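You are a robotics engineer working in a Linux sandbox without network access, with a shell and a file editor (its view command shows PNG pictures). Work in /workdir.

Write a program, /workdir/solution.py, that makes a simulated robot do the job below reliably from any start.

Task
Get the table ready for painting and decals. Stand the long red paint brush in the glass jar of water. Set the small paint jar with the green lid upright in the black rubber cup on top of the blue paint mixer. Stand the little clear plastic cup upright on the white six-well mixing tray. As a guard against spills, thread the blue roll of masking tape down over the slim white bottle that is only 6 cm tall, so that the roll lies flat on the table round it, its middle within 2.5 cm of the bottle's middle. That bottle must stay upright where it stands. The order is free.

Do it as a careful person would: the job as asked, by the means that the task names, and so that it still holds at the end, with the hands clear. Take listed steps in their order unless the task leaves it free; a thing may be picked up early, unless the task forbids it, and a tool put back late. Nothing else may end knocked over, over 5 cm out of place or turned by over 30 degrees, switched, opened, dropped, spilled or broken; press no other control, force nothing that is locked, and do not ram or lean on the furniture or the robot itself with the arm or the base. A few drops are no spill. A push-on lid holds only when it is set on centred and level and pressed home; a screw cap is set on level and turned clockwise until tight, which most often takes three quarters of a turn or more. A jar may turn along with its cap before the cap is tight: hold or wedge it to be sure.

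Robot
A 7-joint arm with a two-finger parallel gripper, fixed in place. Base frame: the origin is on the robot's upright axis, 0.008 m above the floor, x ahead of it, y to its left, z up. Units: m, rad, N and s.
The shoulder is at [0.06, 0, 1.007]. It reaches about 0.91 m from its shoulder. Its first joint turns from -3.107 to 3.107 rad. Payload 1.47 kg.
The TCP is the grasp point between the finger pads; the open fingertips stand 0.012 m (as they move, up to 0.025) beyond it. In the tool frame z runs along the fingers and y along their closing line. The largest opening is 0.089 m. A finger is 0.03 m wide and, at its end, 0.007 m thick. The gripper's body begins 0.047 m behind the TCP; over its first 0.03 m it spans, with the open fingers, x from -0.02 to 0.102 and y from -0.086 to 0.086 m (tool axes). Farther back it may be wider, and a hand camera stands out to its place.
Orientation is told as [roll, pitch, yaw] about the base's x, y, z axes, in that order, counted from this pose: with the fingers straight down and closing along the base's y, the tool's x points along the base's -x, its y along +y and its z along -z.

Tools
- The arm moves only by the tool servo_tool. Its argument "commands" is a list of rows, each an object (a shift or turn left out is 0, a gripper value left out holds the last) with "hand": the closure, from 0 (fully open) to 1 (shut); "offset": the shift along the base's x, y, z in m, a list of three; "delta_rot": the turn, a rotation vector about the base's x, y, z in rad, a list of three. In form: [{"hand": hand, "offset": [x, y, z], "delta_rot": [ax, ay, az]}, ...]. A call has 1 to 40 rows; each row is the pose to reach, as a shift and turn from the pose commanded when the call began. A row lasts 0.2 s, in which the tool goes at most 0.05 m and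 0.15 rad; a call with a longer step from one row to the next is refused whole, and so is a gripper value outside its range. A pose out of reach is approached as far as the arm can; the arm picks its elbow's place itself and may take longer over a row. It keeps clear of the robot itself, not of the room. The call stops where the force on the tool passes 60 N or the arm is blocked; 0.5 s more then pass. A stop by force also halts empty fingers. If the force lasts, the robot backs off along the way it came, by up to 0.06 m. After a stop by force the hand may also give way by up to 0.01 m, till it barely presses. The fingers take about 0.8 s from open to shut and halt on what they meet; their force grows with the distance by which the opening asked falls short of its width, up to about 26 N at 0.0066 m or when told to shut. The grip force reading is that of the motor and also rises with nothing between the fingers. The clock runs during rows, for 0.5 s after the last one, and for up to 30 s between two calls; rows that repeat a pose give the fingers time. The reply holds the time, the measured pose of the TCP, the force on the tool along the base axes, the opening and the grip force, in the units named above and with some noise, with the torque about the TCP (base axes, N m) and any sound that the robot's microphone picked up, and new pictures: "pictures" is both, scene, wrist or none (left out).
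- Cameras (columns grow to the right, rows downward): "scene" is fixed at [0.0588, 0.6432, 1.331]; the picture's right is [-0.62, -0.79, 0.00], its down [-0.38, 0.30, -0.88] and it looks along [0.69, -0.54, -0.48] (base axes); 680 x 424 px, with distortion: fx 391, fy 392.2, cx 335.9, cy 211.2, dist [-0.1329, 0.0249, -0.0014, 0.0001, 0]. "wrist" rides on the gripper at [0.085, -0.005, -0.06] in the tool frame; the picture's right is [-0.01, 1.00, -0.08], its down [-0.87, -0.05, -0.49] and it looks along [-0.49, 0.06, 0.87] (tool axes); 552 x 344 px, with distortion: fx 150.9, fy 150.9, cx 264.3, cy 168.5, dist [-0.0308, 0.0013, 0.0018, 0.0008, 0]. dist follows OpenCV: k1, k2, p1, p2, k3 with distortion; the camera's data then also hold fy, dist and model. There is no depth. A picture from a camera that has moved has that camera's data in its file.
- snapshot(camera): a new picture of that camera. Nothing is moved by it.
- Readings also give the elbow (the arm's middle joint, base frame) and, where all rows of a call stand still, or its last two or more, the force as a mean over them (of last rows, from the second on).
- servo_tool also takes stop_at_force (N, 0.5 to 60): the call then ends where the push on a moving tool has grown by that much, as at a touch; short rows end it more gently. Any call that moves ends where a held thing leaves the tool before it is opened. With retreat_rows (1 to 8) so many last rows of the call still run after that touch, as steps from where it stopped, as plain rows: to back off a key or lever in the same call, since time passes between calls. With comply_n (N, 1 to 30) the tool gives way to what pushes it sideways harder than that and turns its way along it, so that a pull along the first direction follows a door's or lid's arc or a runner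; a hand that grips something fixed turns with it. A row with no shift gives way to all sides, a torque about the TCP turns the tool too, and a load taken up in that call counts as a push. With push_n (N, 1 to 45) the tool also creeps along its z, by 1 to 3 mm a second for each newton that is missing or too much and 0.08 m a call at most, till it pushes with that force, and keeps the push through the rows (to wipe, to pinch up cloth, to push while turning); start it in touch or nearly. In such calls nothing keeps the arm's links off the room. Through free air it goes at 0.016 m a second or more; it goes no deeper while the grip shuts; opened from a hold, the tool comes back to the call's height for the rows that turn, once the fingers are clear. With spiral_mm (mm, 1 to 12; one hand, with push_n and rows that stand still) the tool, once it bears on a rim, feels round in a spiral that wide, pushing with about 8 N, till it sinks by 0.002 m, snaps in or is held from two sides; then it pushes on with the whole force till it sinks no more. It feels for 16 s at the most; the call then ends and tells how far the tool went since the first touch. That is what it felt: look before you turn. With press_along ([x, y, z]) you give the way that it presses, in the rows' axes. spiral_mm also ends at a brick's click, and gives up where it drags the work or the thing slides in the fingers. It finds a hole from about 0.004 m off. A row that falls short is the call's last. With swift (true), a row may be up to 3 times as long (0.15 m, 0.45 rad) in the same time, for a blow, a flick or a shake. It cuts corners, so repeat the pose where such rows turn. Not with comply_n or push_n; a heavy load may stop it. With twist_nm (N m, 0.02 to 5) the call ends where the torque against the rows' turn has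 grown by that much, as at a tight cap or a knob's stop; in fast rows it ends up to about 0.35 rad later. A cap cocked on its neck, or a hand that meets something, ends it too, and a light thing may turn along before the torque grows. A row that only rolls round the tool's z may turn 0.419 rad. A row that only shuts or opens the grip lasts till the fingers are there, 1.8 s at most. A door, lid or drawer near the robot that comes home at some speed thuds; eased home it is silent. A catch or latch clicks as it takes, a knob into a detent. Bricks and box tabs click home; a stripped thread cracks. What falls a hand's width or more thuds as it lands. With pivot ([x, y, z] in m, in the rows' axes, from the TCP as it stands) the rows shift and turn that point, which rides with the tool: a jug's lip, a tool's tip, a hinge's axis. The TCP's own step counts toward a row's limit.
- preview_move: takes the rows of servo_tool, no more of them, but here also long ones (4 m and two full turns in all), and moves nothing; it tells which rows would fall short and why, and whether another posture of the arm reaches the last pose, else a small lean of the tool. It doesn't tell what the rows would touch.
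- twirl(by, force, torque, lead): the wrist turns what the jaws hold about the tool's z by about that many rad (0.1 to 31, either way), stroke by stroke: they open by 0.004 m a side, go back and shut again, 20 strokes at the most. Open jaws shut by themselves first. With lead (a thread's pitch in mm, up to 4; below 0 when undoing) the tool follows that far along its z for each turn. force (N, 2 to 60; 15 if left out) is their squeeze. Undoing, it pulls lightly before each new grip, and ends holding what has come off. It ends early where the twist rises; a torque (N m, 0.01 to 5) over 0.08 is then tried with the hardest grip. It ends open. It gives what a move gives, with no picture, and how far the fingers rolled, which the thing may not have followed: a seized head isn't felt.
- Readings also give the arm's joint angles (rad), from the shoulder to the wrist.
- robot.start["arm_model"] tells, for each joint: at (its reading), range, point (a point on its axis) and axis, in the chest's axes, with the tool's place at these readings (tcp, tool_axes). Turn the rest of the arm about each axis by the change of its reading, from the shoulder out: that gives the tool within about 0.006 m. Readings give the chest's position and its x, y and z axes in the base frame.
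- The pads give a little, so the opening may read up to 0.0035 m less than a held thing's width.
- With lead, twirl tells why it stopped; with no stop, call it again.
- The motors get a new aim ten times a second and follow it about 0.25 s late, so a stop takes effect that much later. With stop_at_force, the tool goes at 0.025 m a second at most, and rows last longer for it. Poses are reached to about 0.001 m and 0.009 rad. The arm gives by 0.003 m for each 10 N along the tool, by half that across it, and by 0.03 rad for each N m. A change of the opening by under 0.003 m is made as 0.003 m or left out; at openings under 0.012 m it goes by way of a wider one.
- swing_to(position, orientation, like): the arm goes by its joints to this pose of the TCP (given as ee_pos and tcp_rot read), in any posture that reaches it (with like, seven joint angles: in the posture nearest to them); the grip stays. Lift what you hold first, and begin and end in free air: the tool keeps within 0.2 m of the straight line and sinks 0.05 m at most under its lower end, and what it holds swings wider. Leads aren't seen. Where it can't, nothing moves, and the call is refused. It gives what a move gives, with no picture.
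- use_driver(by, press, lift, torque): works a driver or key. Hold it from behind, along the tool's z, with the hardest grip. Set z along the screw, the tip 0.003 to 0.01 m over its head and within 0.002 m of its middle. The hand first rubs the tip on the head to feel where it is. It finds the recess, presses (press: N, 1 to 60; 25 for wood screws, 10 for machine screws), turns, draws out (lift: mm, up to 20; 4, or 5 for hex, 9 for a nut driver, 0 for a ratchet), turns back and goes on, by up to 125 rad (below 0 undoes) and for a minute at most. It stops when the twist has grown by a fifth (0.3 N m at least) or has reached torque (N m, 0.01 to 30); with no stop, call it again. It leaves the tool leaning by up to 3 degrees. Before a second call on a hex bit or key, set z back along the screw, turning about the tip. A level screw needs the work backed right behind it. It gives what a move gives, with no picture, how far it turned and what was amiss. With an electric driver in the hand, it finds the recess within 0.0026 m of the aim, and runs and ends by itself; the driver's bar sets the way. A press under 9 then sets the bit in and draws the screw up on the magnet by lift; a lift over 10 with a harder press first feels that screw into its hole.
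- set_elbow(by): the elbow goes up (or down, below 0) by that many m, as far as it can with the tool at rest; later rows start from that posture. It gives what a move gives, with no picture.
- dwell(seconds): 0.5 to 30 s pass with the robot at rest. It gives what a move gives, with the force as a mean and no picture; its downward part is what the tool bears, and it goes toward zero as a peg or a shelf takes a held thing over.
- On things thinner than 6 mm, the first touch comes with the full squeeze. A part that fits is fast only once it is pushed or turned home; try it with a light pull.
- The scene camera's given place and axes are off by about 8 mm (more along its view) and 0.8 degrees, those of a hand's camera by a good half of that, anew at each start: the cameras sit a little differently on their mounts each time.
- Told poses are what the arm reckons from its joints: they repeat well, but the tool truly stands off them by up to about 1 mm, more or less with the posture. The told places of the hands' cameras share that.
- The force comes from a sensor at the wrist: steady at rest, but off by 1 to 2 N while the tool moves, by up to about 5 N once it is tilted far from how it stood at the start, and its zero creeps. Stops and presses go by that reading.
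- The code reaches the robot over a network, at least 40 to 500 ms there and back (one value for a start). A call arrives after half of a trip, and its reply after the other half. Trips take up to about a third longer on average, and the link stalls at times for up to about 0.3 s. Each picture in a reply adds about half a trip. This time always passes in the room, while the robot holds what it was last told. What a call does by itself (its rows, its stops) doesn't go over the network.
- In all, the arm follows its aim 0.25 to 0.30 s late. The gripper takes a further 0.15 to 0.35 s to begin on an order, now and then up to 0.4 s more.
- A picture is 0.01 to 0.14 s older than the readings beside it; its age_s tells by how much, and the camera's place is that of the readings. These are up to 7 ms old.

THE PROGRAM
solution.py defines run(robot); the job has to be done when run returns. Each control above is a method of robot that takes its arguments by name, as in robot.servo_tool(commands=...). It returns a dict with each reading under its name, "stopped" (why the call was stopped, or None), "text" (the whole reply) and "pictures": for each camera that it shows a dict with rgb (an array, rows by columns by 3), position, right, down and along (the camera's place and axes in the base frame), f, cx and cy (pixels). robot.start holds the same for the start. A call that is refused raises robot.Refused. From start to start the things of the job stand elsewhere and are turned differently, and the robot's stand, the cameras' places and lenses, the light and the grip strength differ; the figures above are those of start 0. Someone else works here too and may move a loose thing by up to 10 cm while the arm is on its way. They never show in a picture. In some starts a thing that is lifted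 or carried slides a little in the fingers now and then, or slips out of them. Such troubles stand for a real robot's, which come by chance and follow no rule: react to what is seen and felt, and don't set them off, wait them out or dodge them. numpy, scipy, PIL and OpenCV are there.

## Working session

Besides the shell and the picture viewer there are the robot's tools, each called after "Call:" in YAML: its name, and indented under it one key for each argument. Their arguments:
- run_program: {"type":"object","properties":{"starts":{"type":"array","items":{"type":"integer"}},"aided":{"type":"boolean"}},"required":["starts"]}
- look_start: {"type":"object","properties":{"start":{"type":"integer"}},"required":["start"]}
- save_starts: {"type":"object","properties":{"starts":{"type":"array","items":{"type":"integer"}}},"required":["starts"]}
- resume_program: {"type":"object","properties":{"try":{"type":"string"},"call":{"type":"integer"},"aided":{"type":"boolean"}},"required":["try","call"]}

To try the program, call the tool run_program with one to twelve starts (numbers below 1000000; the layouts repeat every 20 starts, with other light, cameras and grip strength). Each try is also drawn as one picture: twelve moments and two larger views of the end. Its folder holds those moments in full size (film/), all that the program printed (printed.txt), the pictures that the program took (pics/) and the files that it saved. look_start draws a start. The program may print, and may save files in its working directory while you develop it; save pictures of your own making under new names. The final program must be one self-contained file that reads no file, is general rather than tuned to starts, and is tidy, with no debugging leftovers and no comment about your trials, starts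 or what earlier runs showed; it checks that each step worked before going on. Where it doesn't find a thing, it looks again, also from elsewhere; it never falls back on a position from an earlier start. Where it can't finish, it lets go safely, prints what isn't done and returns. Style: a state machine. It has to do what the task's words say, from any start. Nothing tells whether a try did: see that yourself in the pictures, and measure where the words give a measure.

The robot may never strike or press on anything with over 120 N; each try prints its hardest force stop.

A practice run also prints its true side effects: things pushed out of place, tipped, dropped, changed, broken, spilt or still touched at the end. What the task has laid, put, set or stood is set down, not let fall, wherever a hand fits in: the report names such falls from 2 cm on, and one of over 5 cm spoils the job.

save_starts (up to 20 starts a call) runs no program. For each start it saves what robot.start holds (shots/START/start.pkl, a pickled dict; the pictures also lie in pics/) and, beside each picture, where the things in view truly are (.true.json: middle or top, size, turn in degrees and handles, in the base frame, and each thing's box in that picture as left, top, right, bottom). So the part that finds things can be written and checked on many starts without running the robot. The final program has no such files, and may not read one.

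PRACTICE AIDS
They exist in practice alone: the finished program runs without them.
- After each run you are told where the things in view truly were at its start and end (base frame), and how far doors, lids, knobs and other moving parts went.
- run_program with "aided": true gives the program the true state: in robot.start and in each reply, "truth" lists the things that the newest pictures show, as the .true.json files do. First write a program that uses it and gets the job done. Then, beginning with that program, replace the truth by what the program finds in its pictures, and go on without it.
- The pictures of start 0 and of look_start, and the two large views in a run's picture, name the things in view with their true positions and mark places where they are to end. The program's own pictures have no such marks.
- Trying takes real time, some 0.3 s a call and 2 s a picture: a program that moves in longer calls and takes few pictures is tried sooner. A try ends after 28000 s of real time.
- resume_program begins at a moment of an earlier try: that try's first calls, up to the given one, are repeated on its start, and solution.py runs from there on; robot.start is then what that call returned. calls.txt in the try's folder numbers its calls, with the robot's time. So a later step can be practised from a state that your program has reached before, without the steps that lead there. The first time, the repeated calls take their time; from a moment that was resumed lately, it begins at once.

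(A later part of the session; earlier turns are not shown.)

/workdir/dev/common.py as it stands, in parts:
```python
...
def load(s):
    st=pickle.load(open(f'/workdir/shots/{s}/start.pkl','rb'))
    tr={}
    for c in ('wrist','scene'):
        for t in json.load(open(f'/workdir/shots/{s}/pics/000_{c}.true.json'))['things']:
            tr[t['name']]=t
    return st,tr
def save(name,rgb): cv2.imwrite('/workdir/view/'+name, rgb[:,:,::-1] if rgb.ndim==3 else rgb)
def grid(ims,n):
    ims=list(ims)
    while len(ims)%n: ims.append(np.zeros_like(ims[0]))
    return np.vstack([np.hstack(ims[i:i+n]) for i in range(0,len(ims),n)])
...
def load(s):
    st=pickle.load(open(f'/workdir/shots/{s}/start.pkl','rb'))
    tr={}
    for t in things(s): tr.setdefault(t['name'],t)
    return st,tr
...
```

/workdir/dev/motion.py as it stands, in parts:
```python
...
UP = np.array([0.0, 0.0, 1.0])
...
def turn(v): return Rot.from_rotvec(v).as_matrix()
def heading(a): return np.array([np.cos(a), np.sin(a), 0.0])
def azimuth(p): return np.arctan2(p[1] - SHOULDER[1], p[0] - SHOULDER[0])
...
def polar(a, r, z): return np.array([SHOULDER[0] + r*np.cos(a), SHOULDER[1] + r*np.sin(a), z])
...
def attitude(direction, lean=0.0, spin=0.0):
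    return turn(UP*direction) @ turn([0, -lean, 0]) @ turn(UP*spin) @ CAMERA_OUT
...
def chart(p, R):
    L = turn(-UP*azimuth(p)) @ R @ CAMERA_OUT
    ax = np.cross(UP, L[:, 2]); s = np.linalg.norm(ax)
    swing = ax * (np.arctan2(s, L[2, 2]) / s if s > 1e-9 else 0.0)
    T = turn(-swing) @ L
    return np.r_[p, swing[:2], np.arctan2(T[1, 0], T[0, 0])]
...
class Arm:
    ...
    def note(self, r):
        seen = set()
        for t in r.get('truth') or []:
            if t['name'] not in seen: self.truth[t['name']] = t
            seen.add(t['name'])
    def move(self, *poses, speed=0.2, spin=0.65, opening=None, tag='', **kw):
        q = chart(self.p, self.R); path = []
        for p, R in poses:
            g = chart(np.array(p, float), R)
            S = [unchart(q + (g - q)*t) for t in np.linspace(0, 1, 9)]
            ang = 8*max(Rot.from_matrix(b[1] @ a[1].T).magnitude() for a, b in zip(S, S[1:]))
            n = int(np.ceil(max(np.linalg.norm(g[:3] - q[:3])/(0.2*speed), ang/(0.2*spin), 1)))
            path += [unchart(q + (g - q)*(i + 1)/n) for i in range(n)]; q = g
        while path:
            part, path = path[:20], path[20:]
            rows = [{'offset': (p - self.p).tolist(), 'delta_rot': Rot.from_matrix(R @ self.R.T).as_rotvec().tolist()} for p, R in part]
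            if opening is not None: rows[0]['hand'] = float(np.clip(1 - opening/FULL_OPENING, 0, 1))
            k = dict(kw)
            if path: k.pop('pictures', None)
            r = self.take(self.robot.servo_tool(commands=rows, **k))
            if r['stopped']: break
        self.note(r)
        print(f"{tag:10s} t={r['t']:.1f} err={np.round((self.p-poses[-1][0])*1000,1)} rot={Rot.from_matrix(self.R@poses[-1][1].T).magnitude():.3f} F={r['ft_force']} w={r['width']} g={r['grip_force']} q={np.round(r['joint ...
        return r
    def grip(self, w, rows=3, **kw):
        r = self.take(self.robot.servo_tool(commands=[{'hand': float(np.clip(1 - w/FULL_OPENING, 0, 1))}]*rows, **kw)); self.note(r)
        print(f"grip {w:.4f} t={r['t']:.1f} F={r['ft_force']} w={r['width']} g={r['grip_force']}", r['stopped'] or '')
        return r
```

```bash
cd /workdir; ls runs/002_start0 runs/002_start0/pics runs/002_start0/film; head -c 900 runs/002_start0/calls.txt; head -3 runs/002_start0/printed.txt; cd dev; cat >> common.py <<'E'
import glob, os
def pic(path):
    p=json.load(open(path[:-4]+'.json')); p['rgb']=cv2.imread(path)[:,:,::-1].copy(); return p
def pics(run,cam='wrist'):
    return sorted(glob.glob(f'/workdir/runs/{run}/pics/*_{cam}.png'))
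E
python3 -c "
from common import *
P=pics('002_start0'); print(P)
save('a.png',grid([pic(p)['rgb'] for p in P[-12:]],3))
save('b.png',grid([pic(p)['rgb'] for p in pics('002_start0','scene')[-4:]],2))
"
```

```text
runs/002_start0:
calls.txt
film
film.png
pics
printed.txt
solution.py

runs/002_start0/film:
00_0s.png
01_6s.png
02_8s.png
03_10s.png
04_12s.png
05_19s.png
06_26s.png
07_28s.png
08_31s.png
09_36s.png
10_42s.png
11_44s.png

runs/002_start0/pics:
000_scene.json
000_scene.png
000_wrist.json
000_wrist.png
004_scene.json
004_scene.png
004_wrist.json
004_wrist.png
005_scene.json
005_scene.png
005_wrist.json
005_wrist.png
006_scene.json
006_scene.png
006_wrist.json
006_wrist.png
007_wrist.json
007_wrist.png
008_wrist.json
008_wrist.png
010_wrist.json
010_wrist.png
011_wrist.json
011_wrist.png
012_wrist.json
012_wrist.png
013_scene.json
013_scene.png
013_wrist.json
013_wrist.png
014_scene.json
014_scene.png
014_wrist.json
014_wrist.png
015_scene.json
015_scene.png
015_wrist.json
015_wrist.png
019_wrist.json
019_wrist.png
024_wrist.json
024_wrist.png
1 4.7 s servo_tool
2 5.8 s servo_tool
3 8.3 s servo_tool
4 10.4 s servo_tool
5 12.1 s servo_tool
6 16.0 s servo_tool
7 19.2 s servo_tool
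8 20.6 s servo_tool
9 22.0 s servo_tool
10 23.6 s servo_tool
11 26.0 s servo_tool
12 27.7 s servo_tool
13 30.5 s servo_tool
14 33.6 s servo_tool
15 35.6 s servo_tool
16 37.3 s servo_tool
17 39.1 s servo_tool
18 40.4 s servo_tool
19 42.1 s servo_tool
20 44.1 s servo_tool
spin       t=5.8 err=[ 0.6 -0.3  0. ] rot=0.003 F=[0.4, -0.2, 0.6] w=0.0887 g=0.0 q=[-0.83, -0.44, 0.39, 2.17, 0.17, 1.39, -0.16]  
survey     t=8.3 err=[-0.6  0.9 -0.2] rot=0.010 F=[0.2, -2.2, -1.4] w=0.0887 g=0.1 q=[-0.15, -0.76, 0.19, 2.97, 0.36, 0.18, -0.23]  
survey     t=10.4 err=[ 0.4 -0.3 -0.1] rot=0.007 F=[1.1, -4.1, -0.3] w=0.0887 g=0.1 q=[0.43, -0.75, 0.23, 2.96, 0.49, 0.2, -0.35]  
['/workdir/runs/002_start0/pics/000_wrist.png', '/workdir/runs/002_start0/pics/004_wrist.png', '/workdir/runs/002_start0/pics/005_wrist.png', '/workdir/runs/002_start0/pics/006_wrist.png', '/workdir/runs/002_start0/pics/007_wrist.png', '/workdir/runs/002_start0/pics/008_wrist.png', '/workdir/runs/002_start0/pics/010_wrist.png', '/workdir/runs/002_start0/pics/011_wrist.png', '/workdir/runs/002_start0/pics/012_wrist.png', '/workdir/runs/002_start0/pics/013_wrist.png', '/workdir/runs/002_start0/pics/014_wrist.png', '/workdir/runs/002_start0/pics/015_wrist.png', '/workdir/runs/002_start0/pics/019_wrist.png', '/workdir/runs/002_start0/pics/024_wrist.png']
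```

View /workdir/view/a.png

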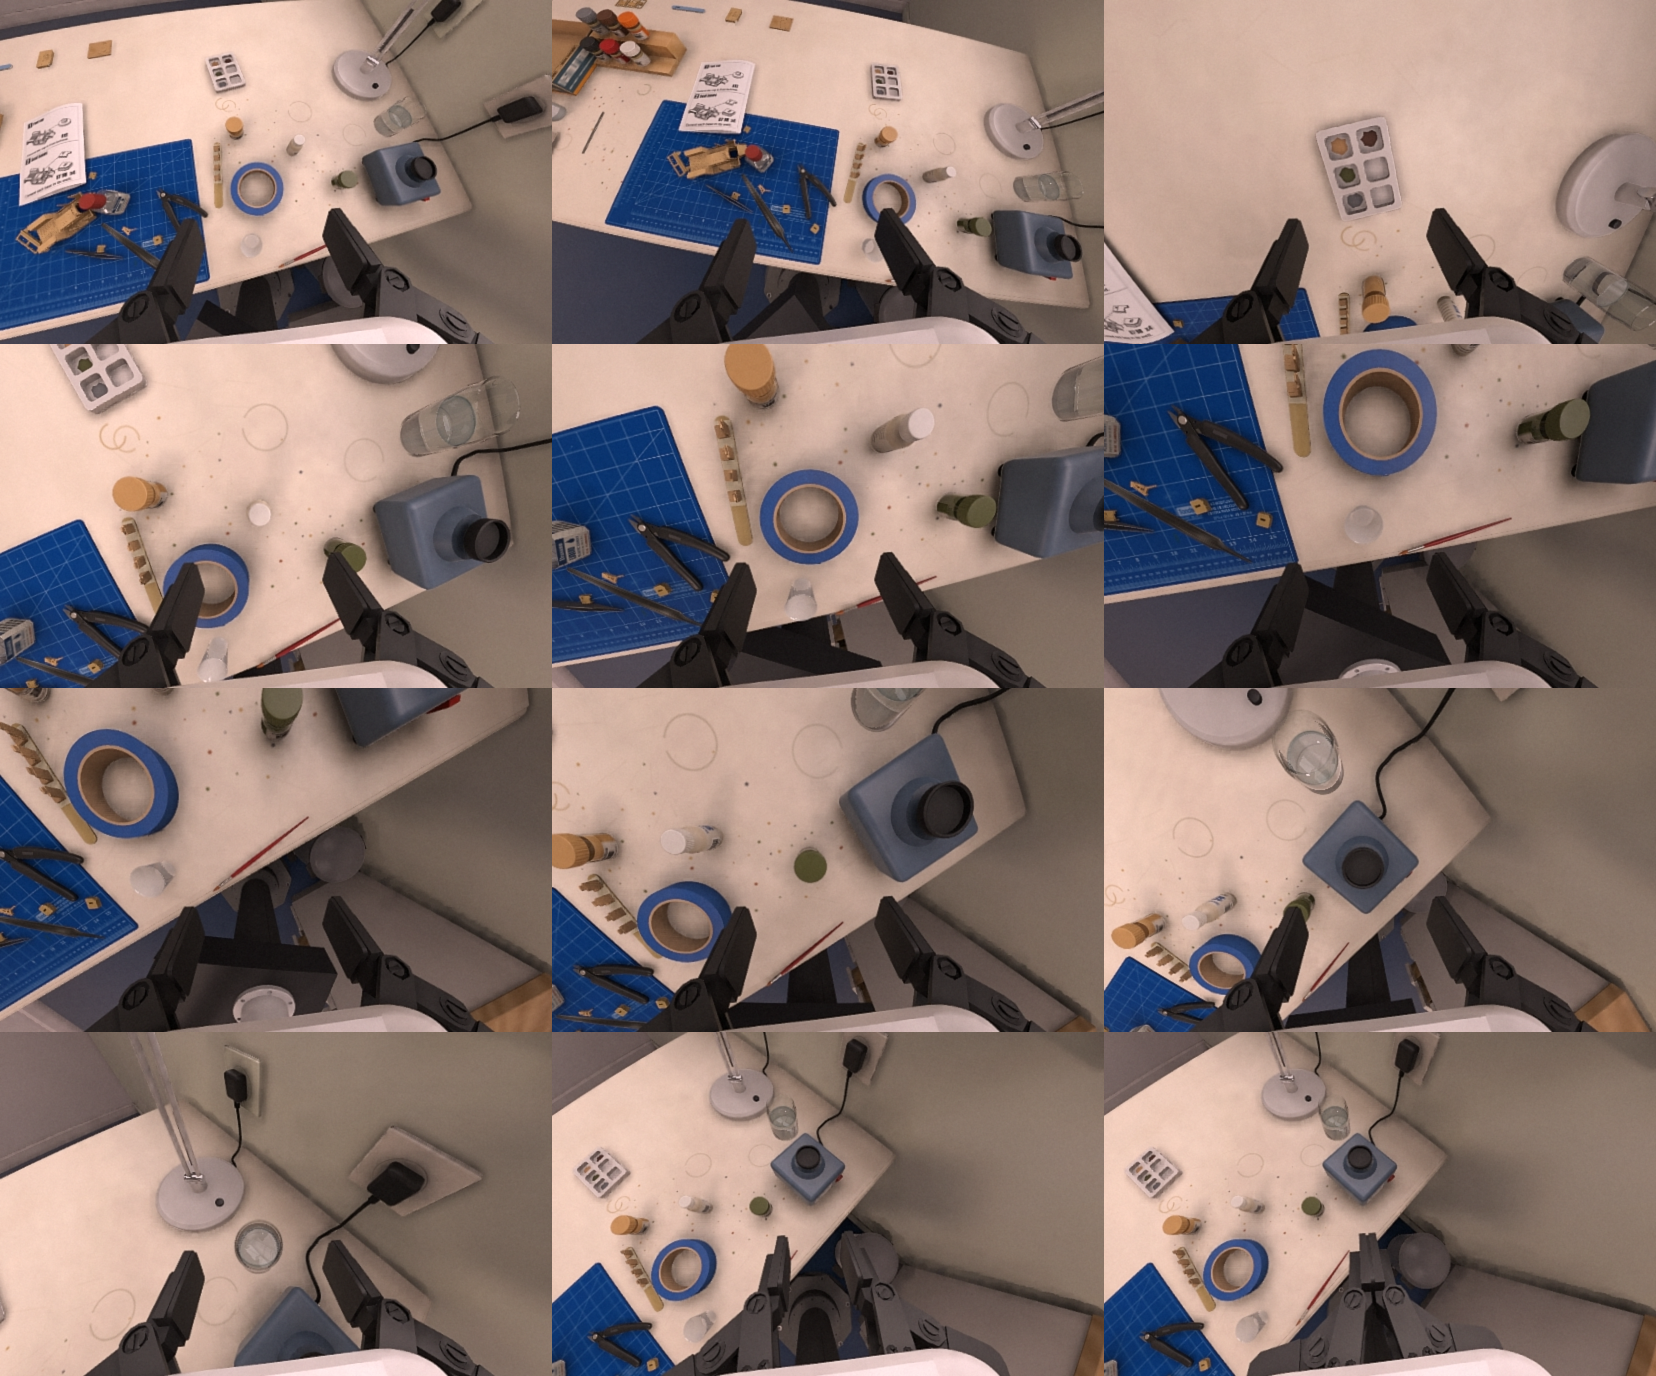

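View /workdir/view/b.png

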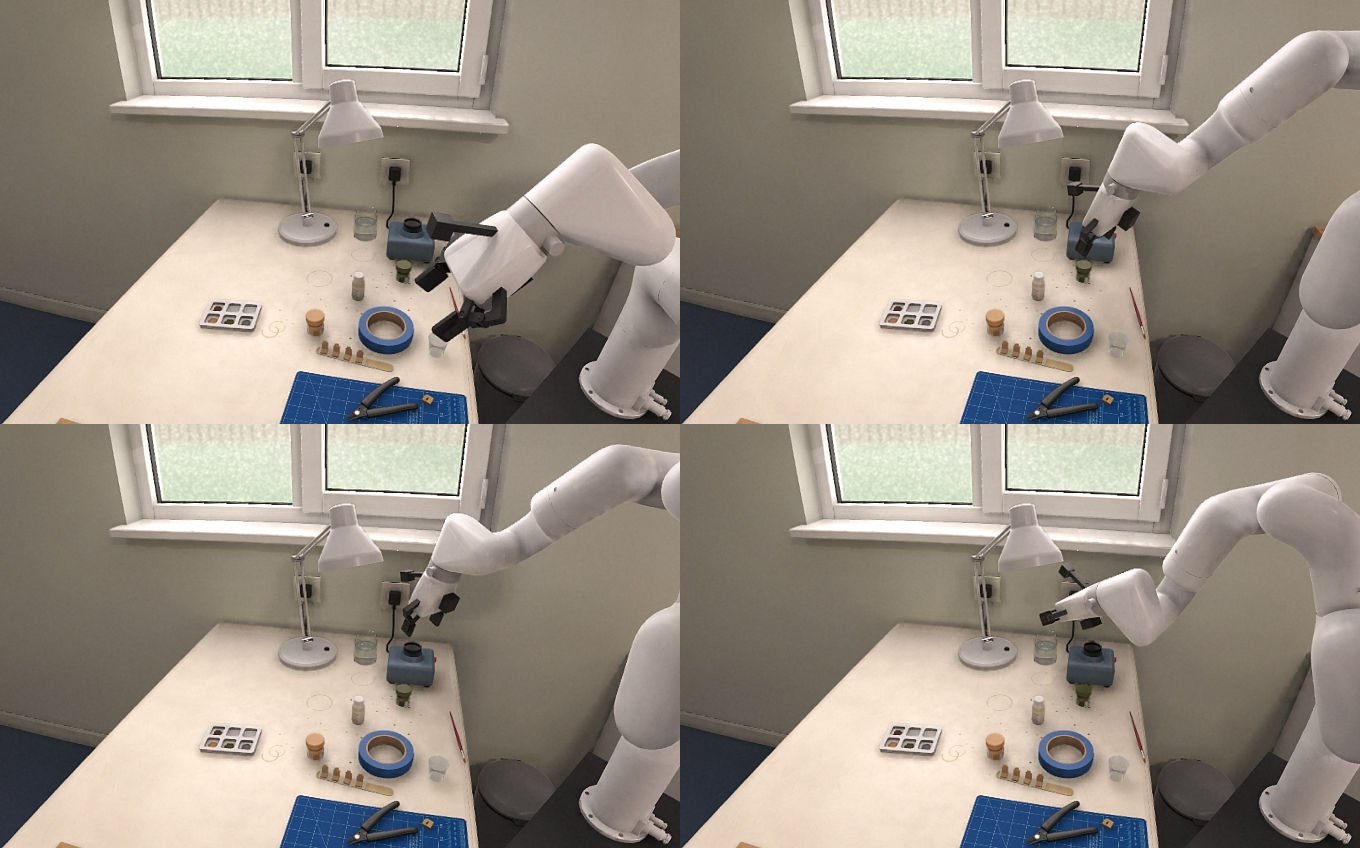

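```bash
cd /workdir && cat > dev/aided.py <<'E'

def run(robot):
    a = Arm(robot); T = a.truth
    C = lambda n: np.array(T[n].get('centre', T[n].get('top')))
    z0 = T['masking tape']['foot_top_z'][0]
    at = lambda p, h: np.array([p[0], p[1], z0 + h])
    def show(n): print('   >', n, np.round(C(n) - [0, 0, z0], 4), 'tilt', T[n].get('tilt'), 'yaw', T[n].get('yaw'), 'in tool', np.round(a.R.T @ (C(n) - a.p), 4), 'tcp h', round(a.p[2] - z0, 4))
    az = azimuth(a.p)
    a.move((polar(az, 0.36, 1.06), attitude(az, 0.0)), tag='spin')
    am, aT = azimuth(C('rubber cup of the mixer')), azimuth(C('masking tape'))
    for z in (aT, am):
        r = a.move((polar(z, 0.38, 0.98), attitude(z, 0.75)), pictures='wrist', tag='survey')
    # brush
    p = C('paint brush'); z = azimuth(p)
    a.move((at(p, 0.12), attitude(z, 0.25)), pictures='wrist', tag='look')
    d = heading(np.radians(T['paint brush']['yaw'])); ang = np.arctan2(-d[1], -d[0])
    g = C('paint brush') - 0.031*d
    R = attitude(ang, 0)
    a.move((at(g, 0.08), R), opening=0.03, pictures='wrist', tag='hover'); show('paint brush')
    a.move((at(g, 0.035), R), tag='down')
    a.move((at(g, 0.018), R), stop_at_force=4, speed=0.01, tag='touch'); show('paint brush')
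    a.move((a.p + UP*0.001, R), tag='up')
    a.grip(0.0, rows=5, pictures='wrist'); show('paint brush')
    a.move((at(g, 0.08), R), pictures='wrist', speed=0.1, tag='lift'); show('paint brush')
    J = C('rinsing jar'); z = azimuth(J) + 0.1
    R = attitude(z, np.radians(68))
    tip = np.array([-0.115, 0, 0.022])
    a.move((at(g, 0.2), a.R), (polar(z, 0.5, z0 + 0.23), R), pictures='wrist', tag='turn'); show('paint brush')
    a.move((at(J, 0.115) - R @ tip, R), pictures='both', tag='over'); show('paint brush')
    J = C('rinsing jar')
    a.move((at(J, 0.085) - 0.01*heading(z) - R @ tip, R), (at(J, 0.015) + 0.015*heading(z) - R @ tip, R), speed=0.08, pictures='both', tag='in'); show('paint brush')
    a.move((a.p - UP*0.008, R), stop_at_force=2, speed=0.01, pictures='wrist', tag='touch'); show('paint brush')
    a.grip(0.03, rows=5, pictures='wrist'); show('paint brush')
    a.move((a.p - a.R[:, 2]*0.06 + UP*0.02, R), (polar(z, 0.55, z0 + 0.23), attitude(z, 0.9)), pictures='wrist', opening=0.089, tag='out'); show('paint brush')
    # paint jar
    p = C('paint jar'); z = azimuth(p); R = attitude(z, 0.3)
    a.move((at(p, 0.15), R), (at(p, 0.10), R), opening=0.06, pictures='wrist', tag='hover'); p = C('paint jar')
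    a.move((at(p, 0.09), R), (at(p, 0.045) - 0.003*heading(z), R), speed=0.1, tag='down')
    a.grip(0.0, rows=5, pictures='both'); show('paint jar'); off = a.p - at(C('paint jar'), 0)
    M = C('rubber cup of the mixer')
    a.move((at(p, 0.16), R), (at(M, 0.115) + off, R), pictures='wrist', tag='over'); show('paint jar')
    a.move((at(M, 0.10) + off, R), tag='down')
    a.move((at(M, 0.075) + off, R), stop_at_force=2, speed=0.01, pictures='both', tag='touch'); show('paint jar'); print(T['mixer cup'])
    a.grip(0.06, rows=5, pictures='wrist'); show('paint jar')
    a.move((at(M, 0.19), R), pictures='wrist', tag='up'); show('paint jar')
    # cup
    p = C('mixing cup'); z = azimuth(p); R = attitude(z, 0.0)
    a.move((at(p, 0.17), R), (at(p, 0.10), R), opening=0.06, pictures='wrist', tag='hover'); p = C('mixing cup')
    a.move((at(p, 0.09), R), (at(p, 0.038), R), speed=0.1, tag='down')
    for w in (0.045, 0.0415, 0.038, 0.0345): a.grip(w)
    a.move((at(p, 0.12), R), pictures='wrist', tag='lift'); show('mixing cup')
    M = C('six-well mixing tray'); R = attitude(azimuth(M), 0)
    a.move((at(M, 0.12), R), (at(M, 0.06), R), pictures='both', tag='over'); show('mixing cup')
    a.move((at(M, 0.04), R), stop_at_force=2, speed=0.01, pictures='wrist', tag='touch'); show('mixing cup')
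    a.grip(0.06, rows=5, pictures='wrist'); show('mixing cup')
    a.move((at(M, 0.12), R), pictures='wrist', tag='up'); show('mixing cup')
    # tape
    p = C('masking tape'); z = azimuth(p); ro = T['masking tape']['size'][0]/2
    out = heading(z + np.pi/2); R = attitude(z, 0.2)
    a.move((at(p + out*ro*0.85, 0.12), R), opening=0.045, pictures='wrist', tag='hover'); p = C('masking tape')
    a.move((at(p + out*ro*0.85, 0.07), R), (at(p + out*ro*0.85, 0.032), R), speed=0.1, tag='down')
    a.grip(0.0, rows=5, pictures='both'); show('masking tape')
    M = C('decal solution bottle')
    a.move((at(a.p, 0.115), R), pictures='both', tag='lift'); show('masking tape')
    a.move((at(M + out*ro*0.85, 0.115), R), pictures='both', tag='over'); show('masking tape')
    a.move((at(M + out*(ro*0.85 + 0.005), 0.11), R), (at(M + out*(ro*0.85 + 0.005), 0.042), R), speed=0.06, tag='down')
    a.move((at(a.p, 0.025), R), stop_at_force=3, speed=0.01, pictures='both', tag='touch'); show('masking tape')
    a.grip(0.028, rows=5, pictures='wrist'); show('masking tape')
    a.move((at(a.p, 0.12), R), pictures='wrist', tag='up'); show('masking tape'); show('decal solution bottle')
    a.move((polar(aT, 0.38, 0.98), attitude(aT, 0.75)), tag='back')
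E
cat dev/motion.py dev/aided.py > solution.py
```

```text
(no output)
```

Call:
run_program:
  starts: [0]
  aided: true

```text
start 0: the program crashed; ended at 78 s after 36 calls; force stops 0; side effects: cup is still touched; picture: runs/003_start0/film.png
truly, at the start (base frame, m): paint brush middle [0.379, 0.068, 0.755], turned 138.0 degrees; rinsing jar middle [0.735, 0.018, 0.793], turned -60.0 degrees; paint jar middle [0.535, 0.076, 0.772], turned -59.0 degrees; rubber cup of the mixer top [0.607, -0.027, 0.835], turned -49.0 degrees; mixing cup middle [0.335, 0.191, 0.771], turned 68.0 degrees; six-well mixing tray middle [0.665, 0.458, 0.757], turned -132.0 degrees; masking tape middle [0.433, 0.232, 0.764], turned -49.0 degrees; decal solution bottle middle [0.551, 0.203, 0.782], turned -49.0 degrees; mixer cup middle [0.607, -0.027, 0.834], slid to -0.0 (shut 0.0, open 0.004); jar lid middle [0.535, 0.076, 0.79], turned -59.0 degrees; paint mixer middle [0.607, -0.027, 0.788], turned -49.0 degrees; paint mixer plug middle [0.782, -0.137, 0.892], turned -139.0 degrees
truly, at the end (base frame, m): paint brush middle [0.771, 0.023, 0.827], turned -170.0 degrees; rinsing jar middle [0.754, 0.019, 0.793], turned -62.0 degrees; paint jar middle [0.607, -0.027, 0.855], turned -59.0 degrees; rubber cup of the mixer top [0.607, -0.027, 0.835], turned -49.0 degrees; mixing cup middle [0.633, 0.434, 0.84], turned 72.0 degrees; six-well mixing tray middle [0.665, 0.458, 0.757], turned -132.0 degrees; masking tape middle [0.433, 0.232, 0.764], turned -49.0 degrees; white work table top [0.27, 0.555, 0.752], turned -49.0 degrees; decal solution bottle middle [0.551, 0.203, 0.782], turned -49.0 degrees; jar lid middle [0.525, 0.34, 0.79],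 turned -34.0 degrees; paint jar middle [0.525, 0.34, 0.772], turned -34.0 degrees; model seat middle [0.47, 0.358, 0.765], turned 129.0 degrees; model seat middle [0.451, 0.345, 0.765], turned 125.0 degrees; model seat middle [0.432, 0.332, 0.765], turned 120.0 degrees; bottle cap middle [0.551, 0.203, 0.81], turned -49.0 degrees; seat painting stick middle [0.421, 0.325, 0.753], turned 34.0 degrees
truly, parts that move: mixer cup slides from 0 (shut) to 4 (open) mm: -0 at the start, -0 to 0.4 on the way, -0 at the end; nipper handle turns from 0 (shut) to 19 (open) degrees: -0 at the start, -0 to -0 on the way, -0 at the end; mixer switch turns from -14 (shut) to 14 (open) degrees: -14 at the start, -14 to -14 on the way, -14 at the end; desk lamp switch slides from 0 (shut) to 2 (open) mm: -0 at the start, -0 to -0 on the way, -0 at the end
ne, as far along as the tool got 
   > paint jar [ 0.607 -0.027  0.103] tilt 0 yaw -59.0 in tool [-0.0041  0.0001  0.0243] tcp h 0.1274
{'name': 'mixer cup', 'centre': [0.607, -0.027, 0.833], 'moves': 'slides', 'axis': [0.0, 0.0, -1.0], 'now': 0.0004, 'shut_open': [0.0, 0.004]}
grip 0.0600 t=55.5 F=[0.3, -0.6, -0.3] w=0.06 g=0.1 
   > paint jar [ 0.607 -0.027  0.103] tilt 0 yaw -59.0 in tool [-0.0035  0.0001  0.0232] tcp h 0.1262
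up         t=57.5 err=[ 0.2 -0.9  0.2] rot=0.009 F=[0.1, -0.8, 0.4] w=0.06 g=0.1 q=[-0.16, 0.1, 0.09, 2.09, 0.09, 0.67, -0.29]  
   > paint jar [ 0.607 -0.027  0.103] tilt 0 yaw -59.0 in tool [-0.0251 -0.0011  0.0835] tcp h 0.1902
hover      t=61.3 err=[0.9 0.2 0.7] rot=0.002 F=[-0.1, 0.5, -0.2] w=0.06 g=0.1 q=[0.2, -0.29, 0.42, 2.68, 0.18, 0.74, -0.13]  
down       t=62.9 err=[-1.  -0.1 -1. ] rot=0.001 F=[0.1, 0.0, -0.3] w=0.06 g=0.0 q=[0.16, -0.08, 0.46, 2.73, 0.08, 0.48, -0.05]  
grip 0.0450 t=64.7 F=[-0.2, 0.4, 0.1] w=0.0452 g=0.2 
grip 0.0415 t=66.0 F=[0.0, 0.4, -0.1] w=0.0412 g=0.2 
grip 0.0380 t=67.3 F=[-0.1, 0.1, -0.1] w=0.038 g=0.0 
grip 0.0345 t=69.2 F=[-0.6, -0.1, 2.6] w=0.0369 g=7.3 
lift       t=70.5 err=[ 0.1 -0.6 -0.2] rot=0.002 F=[0.4, 0.5, 0.6] w=0.0365 g=6.4 q=[0.2, -0.34, 0.41, 2.66, 0.18, 0.81, -0.14]  
   > mixing cup [0.335 0.192 0.101] tilt 4 yaw 70.0 in tool [ 0.0008 -0.0014  0.0188] tcp h 0.1198
over       t=74.2 err=[-34.9 -28.1  59.7] rot=0.005 F=[0.0, 0.3, 0.2] w=0.0365 g=6.5 q=[0.57, 1.21, 0.32, 0.43, -0.3, 1.52, 0.06]  
   > mixing cup [0.63  0.431 0.101] tilt 4 yaw 72.0 in tool [ 0.0006 -0.0009  0.0187] tcp h 0.1197
Traceback (most recent call last):
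  File "solution.py", line 116, in run
    a.move((at(M, 0.04), R), stop_at_force=2, speed=0.01, pictures='wrist', tag='touch'); show('mixing cup')
    ~~~~~~^^^^^^^^^^^^^^^^^^^^^^^^^^^^^^^^^^^^^^^^^^^^^^^^^^^^^^^^^^^^^^^^^^^^^^^^^^^^^^
  File "solution.py", line 54, in move
    r = self.take(self.robot.servo_tool(commands=rows, **k))
                  ~~~~~~~~~~~~~~~~~~~~~^^^^^^^^^^^^^^^^^^^^
Refused: row 1 steps farther than a row can; nothing moved
```

```bash
cd /workdir; sed -n 4,40p runs/003_start0/printed.txt | cut -c1-260; cd dev; python3 -c "
from common import *
P=pics('003_start0')
save('a.png',grid([pic(p)['rgb'] for p in P[4:16]],3))
"
```

```text
look       t=12.8 err=[-0.6  0.8  0. ] rot=0.008 F=[-0.2, -0.8, -0.5] w=0.0887 g=0.1 q=[-0.18, -0.57, 0.48, 2.89, 0.44, 0.56, -0.31]  
hover      t=15.2 err=[1.3 0.3 0.3] rot=0.004 F=[0.0, 0.0, 0.9] w=0.03 g=0.0 q=[-0.62, -0.24, 0.78, 2.66, 0.28, 0.67, 0.66]  
   > paint brush [0.379 0.068 0.003] tilt 1 yaw 138.0 in tool [-0.0317  0.0014  0.0773] tcp h 0.0803
down       t=16.4 err=[-0.2 -0.5 -0.4] rot=0.008 F=[0.2, 0.3, 0.5] w=0.03 g=0.1 q=[-0.7, -0.05, 0.85, 2.7, 0.08, 0.48, 0.83]  
touch      t=18.6 err=[-0.   0.1  6.9] rot=0.005 F=[-0.4, 0.4, 1.1] w=0.03 g=0.0 q=[-0.71, 0.0, 0.85, 2.7, -0.01, 0.44, 0.88] stopped in row 8: the force on the tool changed by as much as was asked; the commanded pose now lies on the row's line, as far along a
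   > paint brush [0.379 0.068 0.003] tilt 1 yaw 138.0 in tool [-0.0309 -0.0001  0.0218] tcp h 0.0249
up         t=19.5 err=[-0.7 -0.5 -0.1] rot=0.008 F=[0.1, 0.6, 0.4] w=0.03 g=0.1 q=[-0.71, -0.01, 0.85, 2.7, 0.03, 0.44, 0.84]  
grip 0.0000 t=21.8 F=[-0.1, 0.7, 0.2] w=0.0047 g=24.6 
   > paint brush [0.378 0.068 0.003] tilt 1 yaw 138.0 in tool [-0.0313 -0.0001  0.023 ] tcp h 0.0258
lift       t=23.2 err=[ 0.3  0.7 -0.1] rot=0.005 F=[0.5, 0.1, 0.2] w=0.0047 g=24.2 q=[-0.62, -0.24, 0.79, 2.66, 0.27, 0.67, 0.67]  
   > paint brush [0.379 0.068 0.057] tilt 1 yaw 138.0 in tool [-0.0308  0.0007  0.0228] tcp h 0.0799
turn       t=27.2 err=[ 0.  -1.3  0.1] rot=0.003 F=[0.4, -3.6, -2.1] w=0.0047 g=24.2 q=[0.93, 0.0, -0.81, 2.79, -0.02, -0.84, 0.01]  
   > paint brush [0.565 0.063 0.193] tilt 67 yaw -173.0 in tool [-0.0311  0.0001  0.0222] tcp h 0.2301
over       t=29.2 err=[-0.   0.6 -0.8] rot=0.007 F=[0.9, -3.3, -1.1] w=0.0047 g=24.3 q=[0.38, 0.57, -0.59, 1.98, -0.56, -0.68, 0.67]  
   > paint brush [0.767 0.022 0.192] tilt 67 yaw -174.0 in tool [-0.0308  0.0009  0.0227] tcp h 0.2291
in         t=31.5 err=[0.1 0.3 0.8] rot=0.007 F=[0.1, -4.1, -1.6] w=0.0047 g=24.6 q=[0.36, 0.86, -0.57, 1.88, -0.4, -0.83, 0.62]  
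   > paint brush [0.779 0.023 0.095] tilt 56 yaw -173.0 in tool [-0.0306  0.0009  0.0195] tcp h 0.1307
touch      t=33.4 err=[ 0.  -0.7 -0.1] rot=0.006 F=[0.4, -3.6, -0.6] w=0.0047 g=24.3 q=[0.36, 0.89, -0.56, 1.88, -0.38, -0.86, 0.61]  
   > paint brush [0.779 0.023 0.087] tilt 55 yaw -173.0 in tool [-0.0307  0.0002  0.0192] tcp h 0.1226
grip 0.0300 t=35.8 F=[0.8, -3.6, -1.3] w=0.03 g=0.0 
   > paint brush [0.771 0.023 0.075] tilt 57 yaw -170.0 in tool [-0.0449 -0.001   0.0162] tcp h 0.1227
out        t=39.0 err=[0.4 0.4 0.2] rot=0.007 F=[0.2, -2.6, -1.1] w=0.0887 g=0.0 q=[0.95, -0.04, -0.73, 2.51, 0.4, -0.26, -0.35]  
   > paint brush [0.771 0.023 0.075] tilt 57 yaw -170.0 in tool [-0.024   0.066   0.2204] tcp h 0.2302
hover      t=42.0 err=[-0.4 -0.4  0.1] rot=0.005 F=[-0.2, -1.2, 0.1] w=0.06 g=0.1 q=[-0.05, 0.06, 0.21, 2.45, -0.02, 0.33, 0.01]  
down       t=43.7 err=[-0.1 -0.  -0.4] rot=0.006 F=[0.3, -1.0, -0.2] w=0.06 g=0.0 q=[-0.02, 0.21, 0.16, 2.48, -0.12, 0.16, 0.09]  
grip 0.0000 t=46.0 F=[0.2, -1.0, -0.3] w=0.0359 g=26.2 
   > paint jar [0.536 0.076 0.02 ] tilt 0 yaw -59.0 in tool [-0.0036  0.0002  0.0249] tcp h 0.0449
over       t=49.1 err=[-0.2  1.2  0.2] rot=0.007 F=[0.1, -0.7, -0.7] w=0.0359 g=25.9 q=[-0.16, 0.13, 0.1, 2.15, 0.1, 0.56, -0.29]  
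   > paint jar [ 0.606 -0.026  0.136] tilt 0 yaw -60.0 in tool [-0.0043  0.0003  0.0239] tcp h 0.1601
down       t=50.2 err=[-0.3  0.2 -0.3] rot=0.004 F=[0.7, -0.7, -1.1] w=0.0359 g=25.5 q=[-0.16, 0.15, 0.1, 2.17, 0.1, 0.52, -0.31]  
touch      t=53.2 err=[ 0.5 -0.   7.5] rot=0.004 F=[1.0, -0.4, 0.5] w=0.0359 g=26.0 q=[-0.16, 0.19, 0.1, 2.18, 0.11, 0.48, -0.31] stopped in row 12: the force on the tool changed by as much as was asked; the commanded pose now lies on the row's line, as far al
   > paint jar [ 0.607 -0.027  0.103] tilt 0 yaw -59.0 in tool [-0.0041  0.0001  0.0243] tcp h 0.1274
{'name': 'mixer cup', 'centre': [0.607, -0.027, 0.833], 'moves': 'slides', 'axis': [0.0, 0.0, -1.0], 'now': 0.0004, 'shut_open': [0.0, 0.004]}
grip 0.0600 t=55.5 F=[0.3, -0.6, -0.3] w=0.06 g=0.1 
   > paint jar [ 0.607 -0.027  0.103] tilt 0 yaw -59.0 in tool [-0.0035  0.0001  0.0232] tcp h 0.1262
up         t=57.5 err=[ 0.2 -0.9  0.2] rot=0.009 F=[0.1, -0.8, 0.4] w=0.06 g=0.1 q=[-0.16, 0.1, 0.09, 2.09, 0.09, 0.67, -0.29]  
   > paint jar [ 0.607 -0.027  0.103] tilt 0 yaw -59.0 in tool [-0.0251 -0.0011  0.0835] tcp h 0.1902
```

View /workdir/view/a.png

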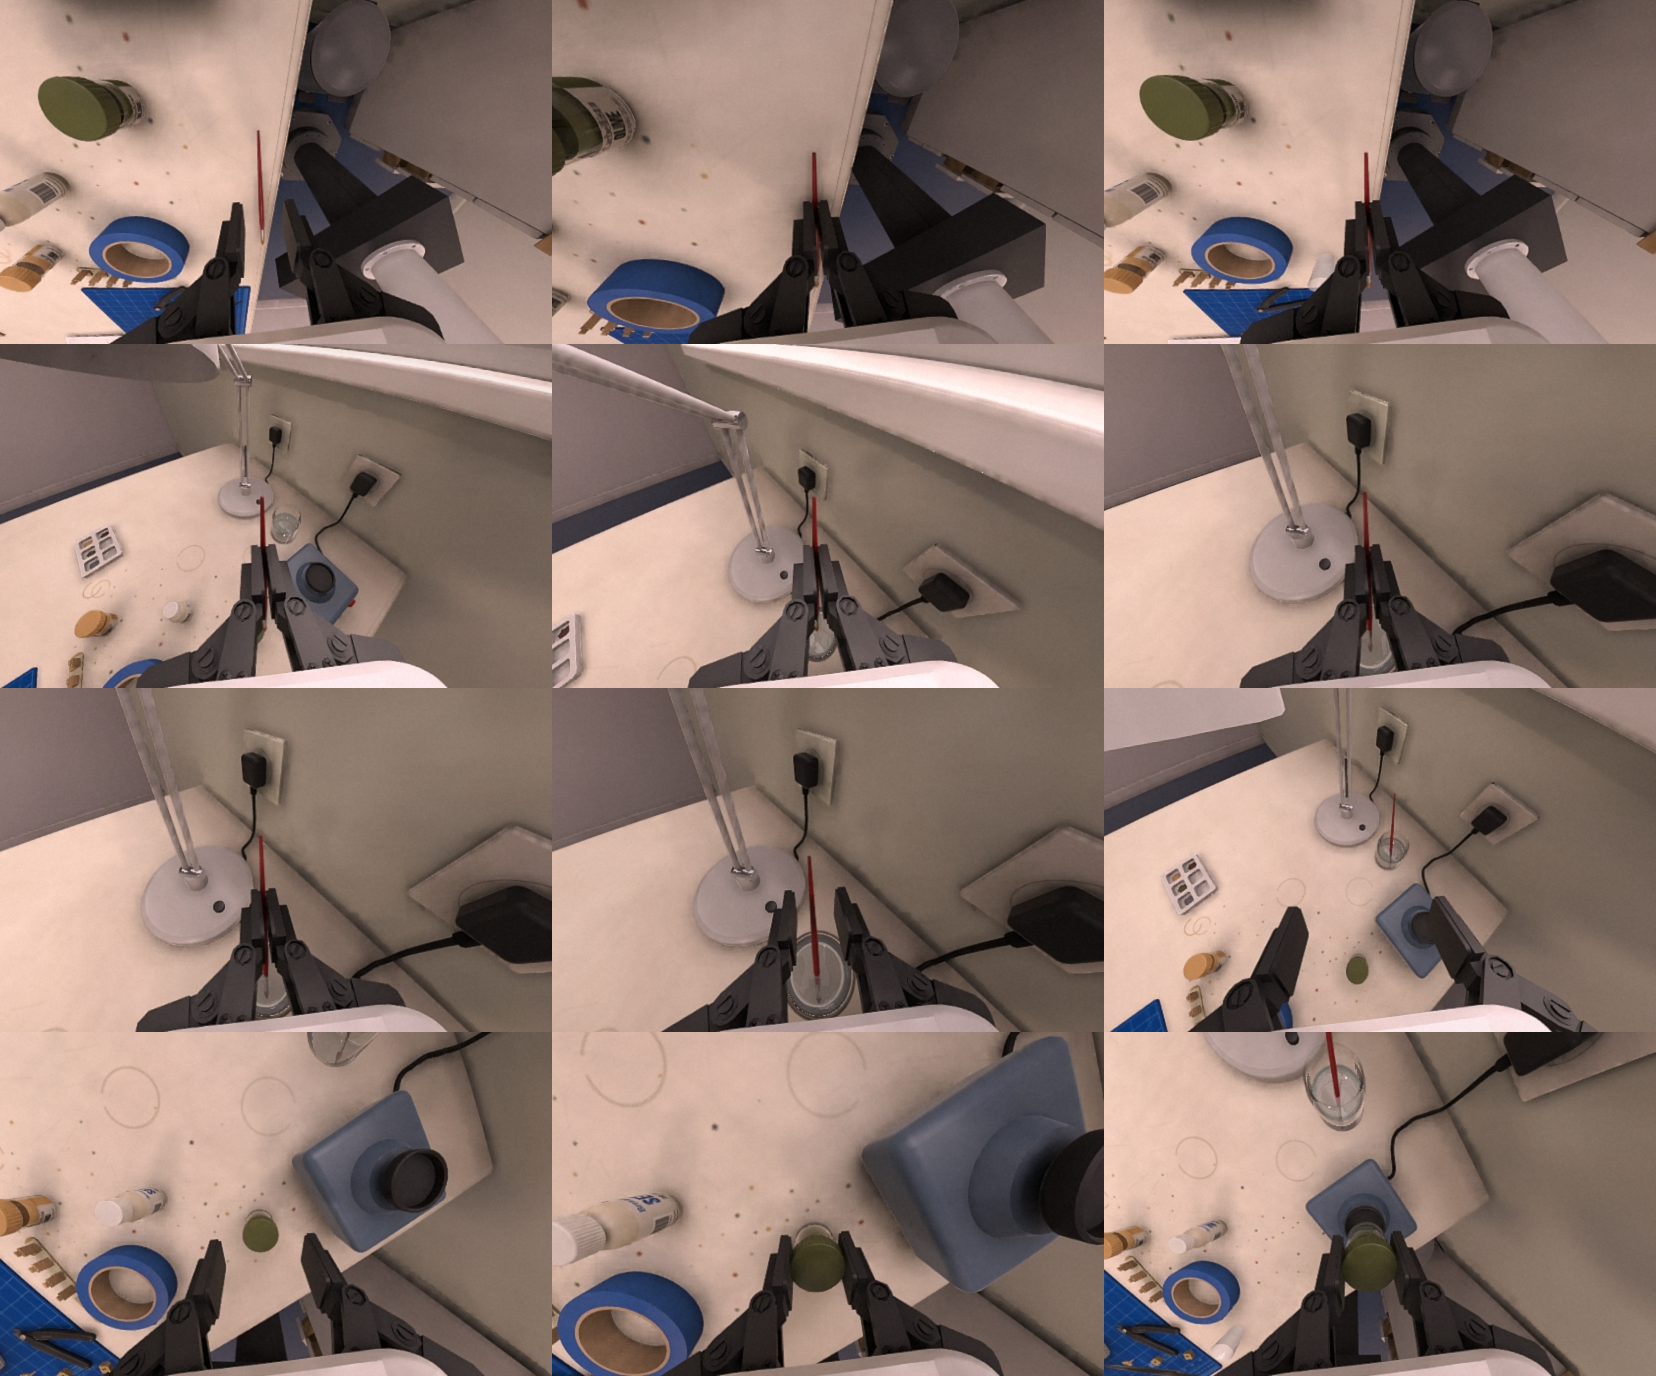

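```bash
cd /workdir && python3 - <<'E'
s=open('dev/aided.py').read()
s=s.replace("a.move((at(J, 0.085) - 0.01*heading(z) - R @ tip, R), (at(J, 0.015) + 0.015*heading(z) - R @ tip, R)","a.move((at(J, 0.085) + 0.010*heading(z) - R @ tip, R), (at(J, 0.012) - 0.015*heading(z) - R @ tip, R)")
s=s.replace("p = C('mixing cup'); z = azimuth(p); R = attitude(z, 0.0)","p = C('mixing cup'); z = best(p, 'mixing cup'); R = attitude(z, 0.4)")
s=s.replace("(at(p, 0.038), R)","(at(p, 0.040) - 0.002*heading(z), R)").replace("R = attitude(azimuth(M), 0)","z = azimuth(M); R = attitude(z, 0.4); M = M - 0.002*heading(z)\n    a.move((at(M, 0.12) - 0.06*heading(z), R), pictures='wrist', tag='look')")
s=s.replace("p = C('paint jar'); z = azimuth(p);","p = C('paint jar'); z = best(p, 'paint jar');")
s=s.replace("    a.move((at(p, 0.16), R), (at(M, 0.115) + off, R), pictures='wrist', tag='over')","    z2 = azimuth(M); off = turn(UP*(z2 - z)) @ off; R1, R = R, attitude(z2, 0.3)\n    a.move((at(p, 0.17), R1), (at(M, 0.125) + off - 0.05*heading(z2), R), pictures='wrist', tag='look'); show('paint jar')\n    a.move((at(M, 0.115) + off, R), pictures='wrist', tag='over')")
s=s.replace("    a.move((at(J, 0.115) - R @ tip, R)","    a.move((at(J, 0.22) - 0.07*heading(z), R), pictures='wrist', tag='look'); J = C('rinsing jar')\n    a.move((at(J, 0.115) - R @ tip, R)")
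s=s.replace("    az = azimuth(a.p)\n","""    def best(p, me):
        O = [(C(n), r) for n, r in (('paint jar', .019), ('mixing cup', .02), ('masking tape', .057), ('decal solution bottle', .014), ('rubber cup of the mixer', .07)) if n != me]
        def cost(z):
            F = [p + s*0.04*heading(z + np.pi/2) + u*heading(z) for s in (-1, 1) for u in (-.02, 0, .02)]
            return -min(0.02, min(np.linalg.norm((f - c)[:2]) - r for f in F for c, r in O)) + 0.005*abs(z - azimuth(p))
        return min(azimuth(p) + np.linspace(-1.5, 1.5, 21), key=cost)
    az = azimuth(a.p)
""")
s=s.replace("for z in (aT, am):","for z in (aT + 0.4, aT, am):")
s=s.replace("    a.move((polar(aT, 0.38, 0.98), attitude(aT, 0.75)), tag='back')","    a.move((polar(aT, 0.38, 0.98), attitude(aT, 0.75)), pictures='wrist', opening=0.089, tag='back')")
open('dev/aided.py','w').write(s)
s=open('dev/motion.py').read()
s=s.replace("        seen = set()\n","""        seen = set()
        if r.get('pictures'):
            import json
            with open('log.jsonl', 'a') as f: f.write(json.dumps({'t': r['t'], 'ee_pos': r['ee_pos'], 'tcp_rot': r['tcp_rot'], 'width': r['width'], 'truth': r.get('truth'), 'tag': getattr(self, 'tag', ''), 'cam': {c: np.array(p['position']).tolist() + [p['age_s']] for c, p in r['pictures'].items()}}) + '\\n')
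""")
s=s.replace("            if t['name'] not in seen:","            if t['name'] == 'paint jar' and 'paint jar' in self.truth and np.linalg.norm(np.array(t['centre']) - self.truth['paint jar']['centre']) > 0.17: continue\n            if t['name'] not in seen:")
s=s.replace("        q = chart(self.p, self.R); path = []","        q = chart(self.p, self.R); path = []; self.tag = tag")
s=s.replace("r['stopped'] or '', r.get","(r['stopped'] or '')[:70], r.get")
open('dev/motion.py','w').write(s)
E
cat dev/motion.py dev/aided.py > solution.py
```

```text
(no output)
```

Call:
run_program:
  starts: [0]
  aided: true

```text
start 0: the program ran to its end; ended at 107 s after 50 calls; force stops 0; side effects: none; picture: runs/004_start0/film.png
truly, at the start (base frame, m): paint brush middle [0.379, 0.068, 0.755], turned 138.0 degrees; rinsing jar middle [0.735, 0.018, 0.793], turned -60.0 degrees; paint jar middle [0.535, 0.076, 0.772], turned -59.0 degrees; rubber cup of the mixer top [0.607, -0.027, 0.835], turned -49.0 degrees; mixing cup middle [0.335, 0.191, 0.771], turned 68.0 degrees; six-well mixing tray middle [0.665, 0.458, 0.757], turned -132.0 degrees; masking tape middle [0.433, 0.232, 0.764], turned -49.0 degrees; decal solution bottle middle [0.551, 0.203, 0.782], turned -49.0 degrees; mixer cup middle [0.607, -0.027, 0.834], slid to -0.0 (shut 0.0, open 0.004); jar lid middle [0.535, 0.076, 0.79], turned -59.0 degrees; paint mixer middle [0.607, -0.027, 0.788], turned -49.0 degrees; paint mixer plug middle [0.782, -0.137, 0.892], turned -139.0 degrees
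truly, at the end (base frame, m): paint brush middle [0.753, 0.02, 0.827], turned -171.0 degrees; rinsing jar middle [0.735, 0.018, 0.793], turned -60.0 degrees; paint jar middle [0.607, -0.028, 0.855], turned -37.0 degrees; rubber cup of the mixer top [0.607, -0.027, 0.835], turned -49.0 degrees; mixing cup middle [0.664, 0.457, 0.781], turned 73.0 degrees; six-well mixing tray middle [0.665, 0.458, 0.757], turned -132.0 degrees; masking tape middle [0.549, 0.212, 0.764], turned -44.0 degrees; white work table top [0.27, 0.555, 0.752], turned -49.0 degrees; decal solution bottle middle [0.551, 0.203, 0.782], turned -49.0 degrees; bottle cap middle [0.551, 0.203, 0.81], turned -49.0 degrees; model seat middle [0.413, 0.319, 0.765], turned 127.0 degrees; model seat middle [0.432, 0.332, 0.765], turned 120.0 degrees; seat painting stick middle [0.421, 0.325, 0.753], turned 34.0 degrees; front seat base middle [0.273, 0.288, 0.757], turned 13.0 degrees; nipper handle middle [0.335, 0.346, 0.758], turned to -0.0 degrees (shut 0.0, open 19.0); model seat middle [0.451, 0.345, 0.765], turned 125.0 degrees
truly, parts that move: mixer cup slides from 0 (shut) to 4 (open) mm: -0 at the start, -0 to 0.5 on the way, -0 at the end; nipper handle turns from 0 (shut) to 19 (open) degrees: -0 at the start, -0 to -0 on the way, -0 at the end; mixer switch turns from -14 (shut) to 14 (open) degrees: -14 at the start, -14 to -14 on the way, -14 at the end; desk lamp switch slides from 0 (shut) to 2 (open) mm: -0 at the start, -0 to -0 on the way, -0 at the end
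 8: the force on the tool changed by as much as was aske 
   > mixing cup [0.664 0.457 0.029] tilt 0 yaw 73.0 in tool [-0.0074  0.0005  0.0207] tcp h 0.051
grip 0.0600 t=85.3 F=[0.7, -1.7, -0.5] w=0.06 g=0.1 
   > mixing cup [0.664 0.457 0.029] tilt 0 yaw 73.0 in tool [-0.0074  0.0004  0.0208] tcp h 0.051
up         t=86.6 err=[0.2 0.1 0.1] rot=0.008 F=[1.0, -1.2, 0.4] w=0.06 g=0.0 q=[0.26, 0.95, 0.64, 1.18, -0.69, 0.8, 0.33]  
   > mixing cup [0.664 0.457 0.029] tilt 0 yaw 73.0 in tool [-0.0346 -0.0002  0.0843] tcp h 0.1201
hover      t=89.4 err=[-0.2 -0.3 -0.3] rot=0.006 F=[0.2, -0.3, 0.6] w=0.0452 g=0.0 q=[-0.37, -0.14, 1.05, 2.48, 0.19, 0.53, -0.02]  
down       t=91.2 err=[-0.2  0.4  0.3] rot=0.004 F=[0.3, -0.2, -0.2] w=0.0452 g=0.0 q=[-0.22, 0.27, 0.81, 2.49, -0.64, 0.33, 0.6]  
grip 0.0000 t=93.5 F=[0.3, -0.8, 0.4] w=0.0196 g=26.1 
   > masking tape [0.434 0.236 0.013] tilt 1 yaw -47.0 in tool [-0.0006  0.0435  0.0198] tcp h 0.0325
lift       t=95.0 err=[-0.1  0.2 -0.5] rot=0.003 F=[-0.5, -0.2, -1.1] w=0.0192 g=25.8 q=[-0.52, -0.14, 1.19, 2.48, 0.22, 0.52, -0.04]  
   > masking tape [0.435 0.237 0.093] tilt 4 yaw -45.0 in tool [0.0001 0.0435 0.022 ] tcp h 0.1145
over       t=96.7 err=[ 1.1 -0.  -0.1] rot=0.005 F=[0.2, -0.1, -0.8] w=0.0192 g=25.9 q=[-0.49, 0.35, 0.99, 2.15, -0.46, 0.63, 0.24]  
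   > masking tape [0.554 0.208 0.093] tilt 5 yaw -45.0 in tool [-0.0002  0.0432  0.0221] tcp h 0.1149
down       t=99.0 err=[-1.2  0.1  0. ] rot=0.007 F=[-0.1, -0.3, -0.8] w=0.0192 g=26.0 q=[-0.32, 0.5, 0.79, 2.18, -0.71, 0.49, 0.43]  
touch      t=100.5 err=[ 1.  -0.4 12.7] rot=0.008 F=[0.5, -0.5, -0.2] w=0.0192 g=25.9 q=[-0.3, 0.51, 0.78, 2.17, -0.72, 0.5, 0.44] stopped in row 4: the force on the tool changed by as much as was aske 
   > masking tape [0.55  0.211 0.016] tilt 4 yaw -45.0 in tool [-0.0007  0.0437  0.0223] tcp h 0.0377
grip 0.0280 t=102.8 F=[0.5, -0.5, -0.4] w=0.0283 g=0.0 
   > masking tape [0.549 0.212 0.012] tilt 0 yaw -44.0 in tool [-0.0019  0.0424  0.0261] tcp h 0.0377
up         t=104.2 err=[-1.   0.2  0.2] rot=0.003 F=[0.5, -0.9, -0.2] w=0.0283 g=0.1 q=[-0.5, 0.33, 1.01, 2.16, -0.44, 0.64, 0.24]  
   > masking tape [0.549 0.212 0.012] tilt 0 yaw -44.0 in tool [-0.0177  0.0435  0.1067] tcp h 0.1202
   > decal solution bottle [0.551 0.203 0.03 ] tilt 0 yaw -49.0 in tool [-0.017   0.0521  0.0885] tcp h 0.1202
back       t=106.4 err=[ 0.1 -0.5 -0.2] rot=0.005 F=[0.8, -3.2, 0.2] w=0.0887 g=0.1 q=[0.05, -0.86, 0.65, 2.89, 1.14, 0.41, -0.79]
```

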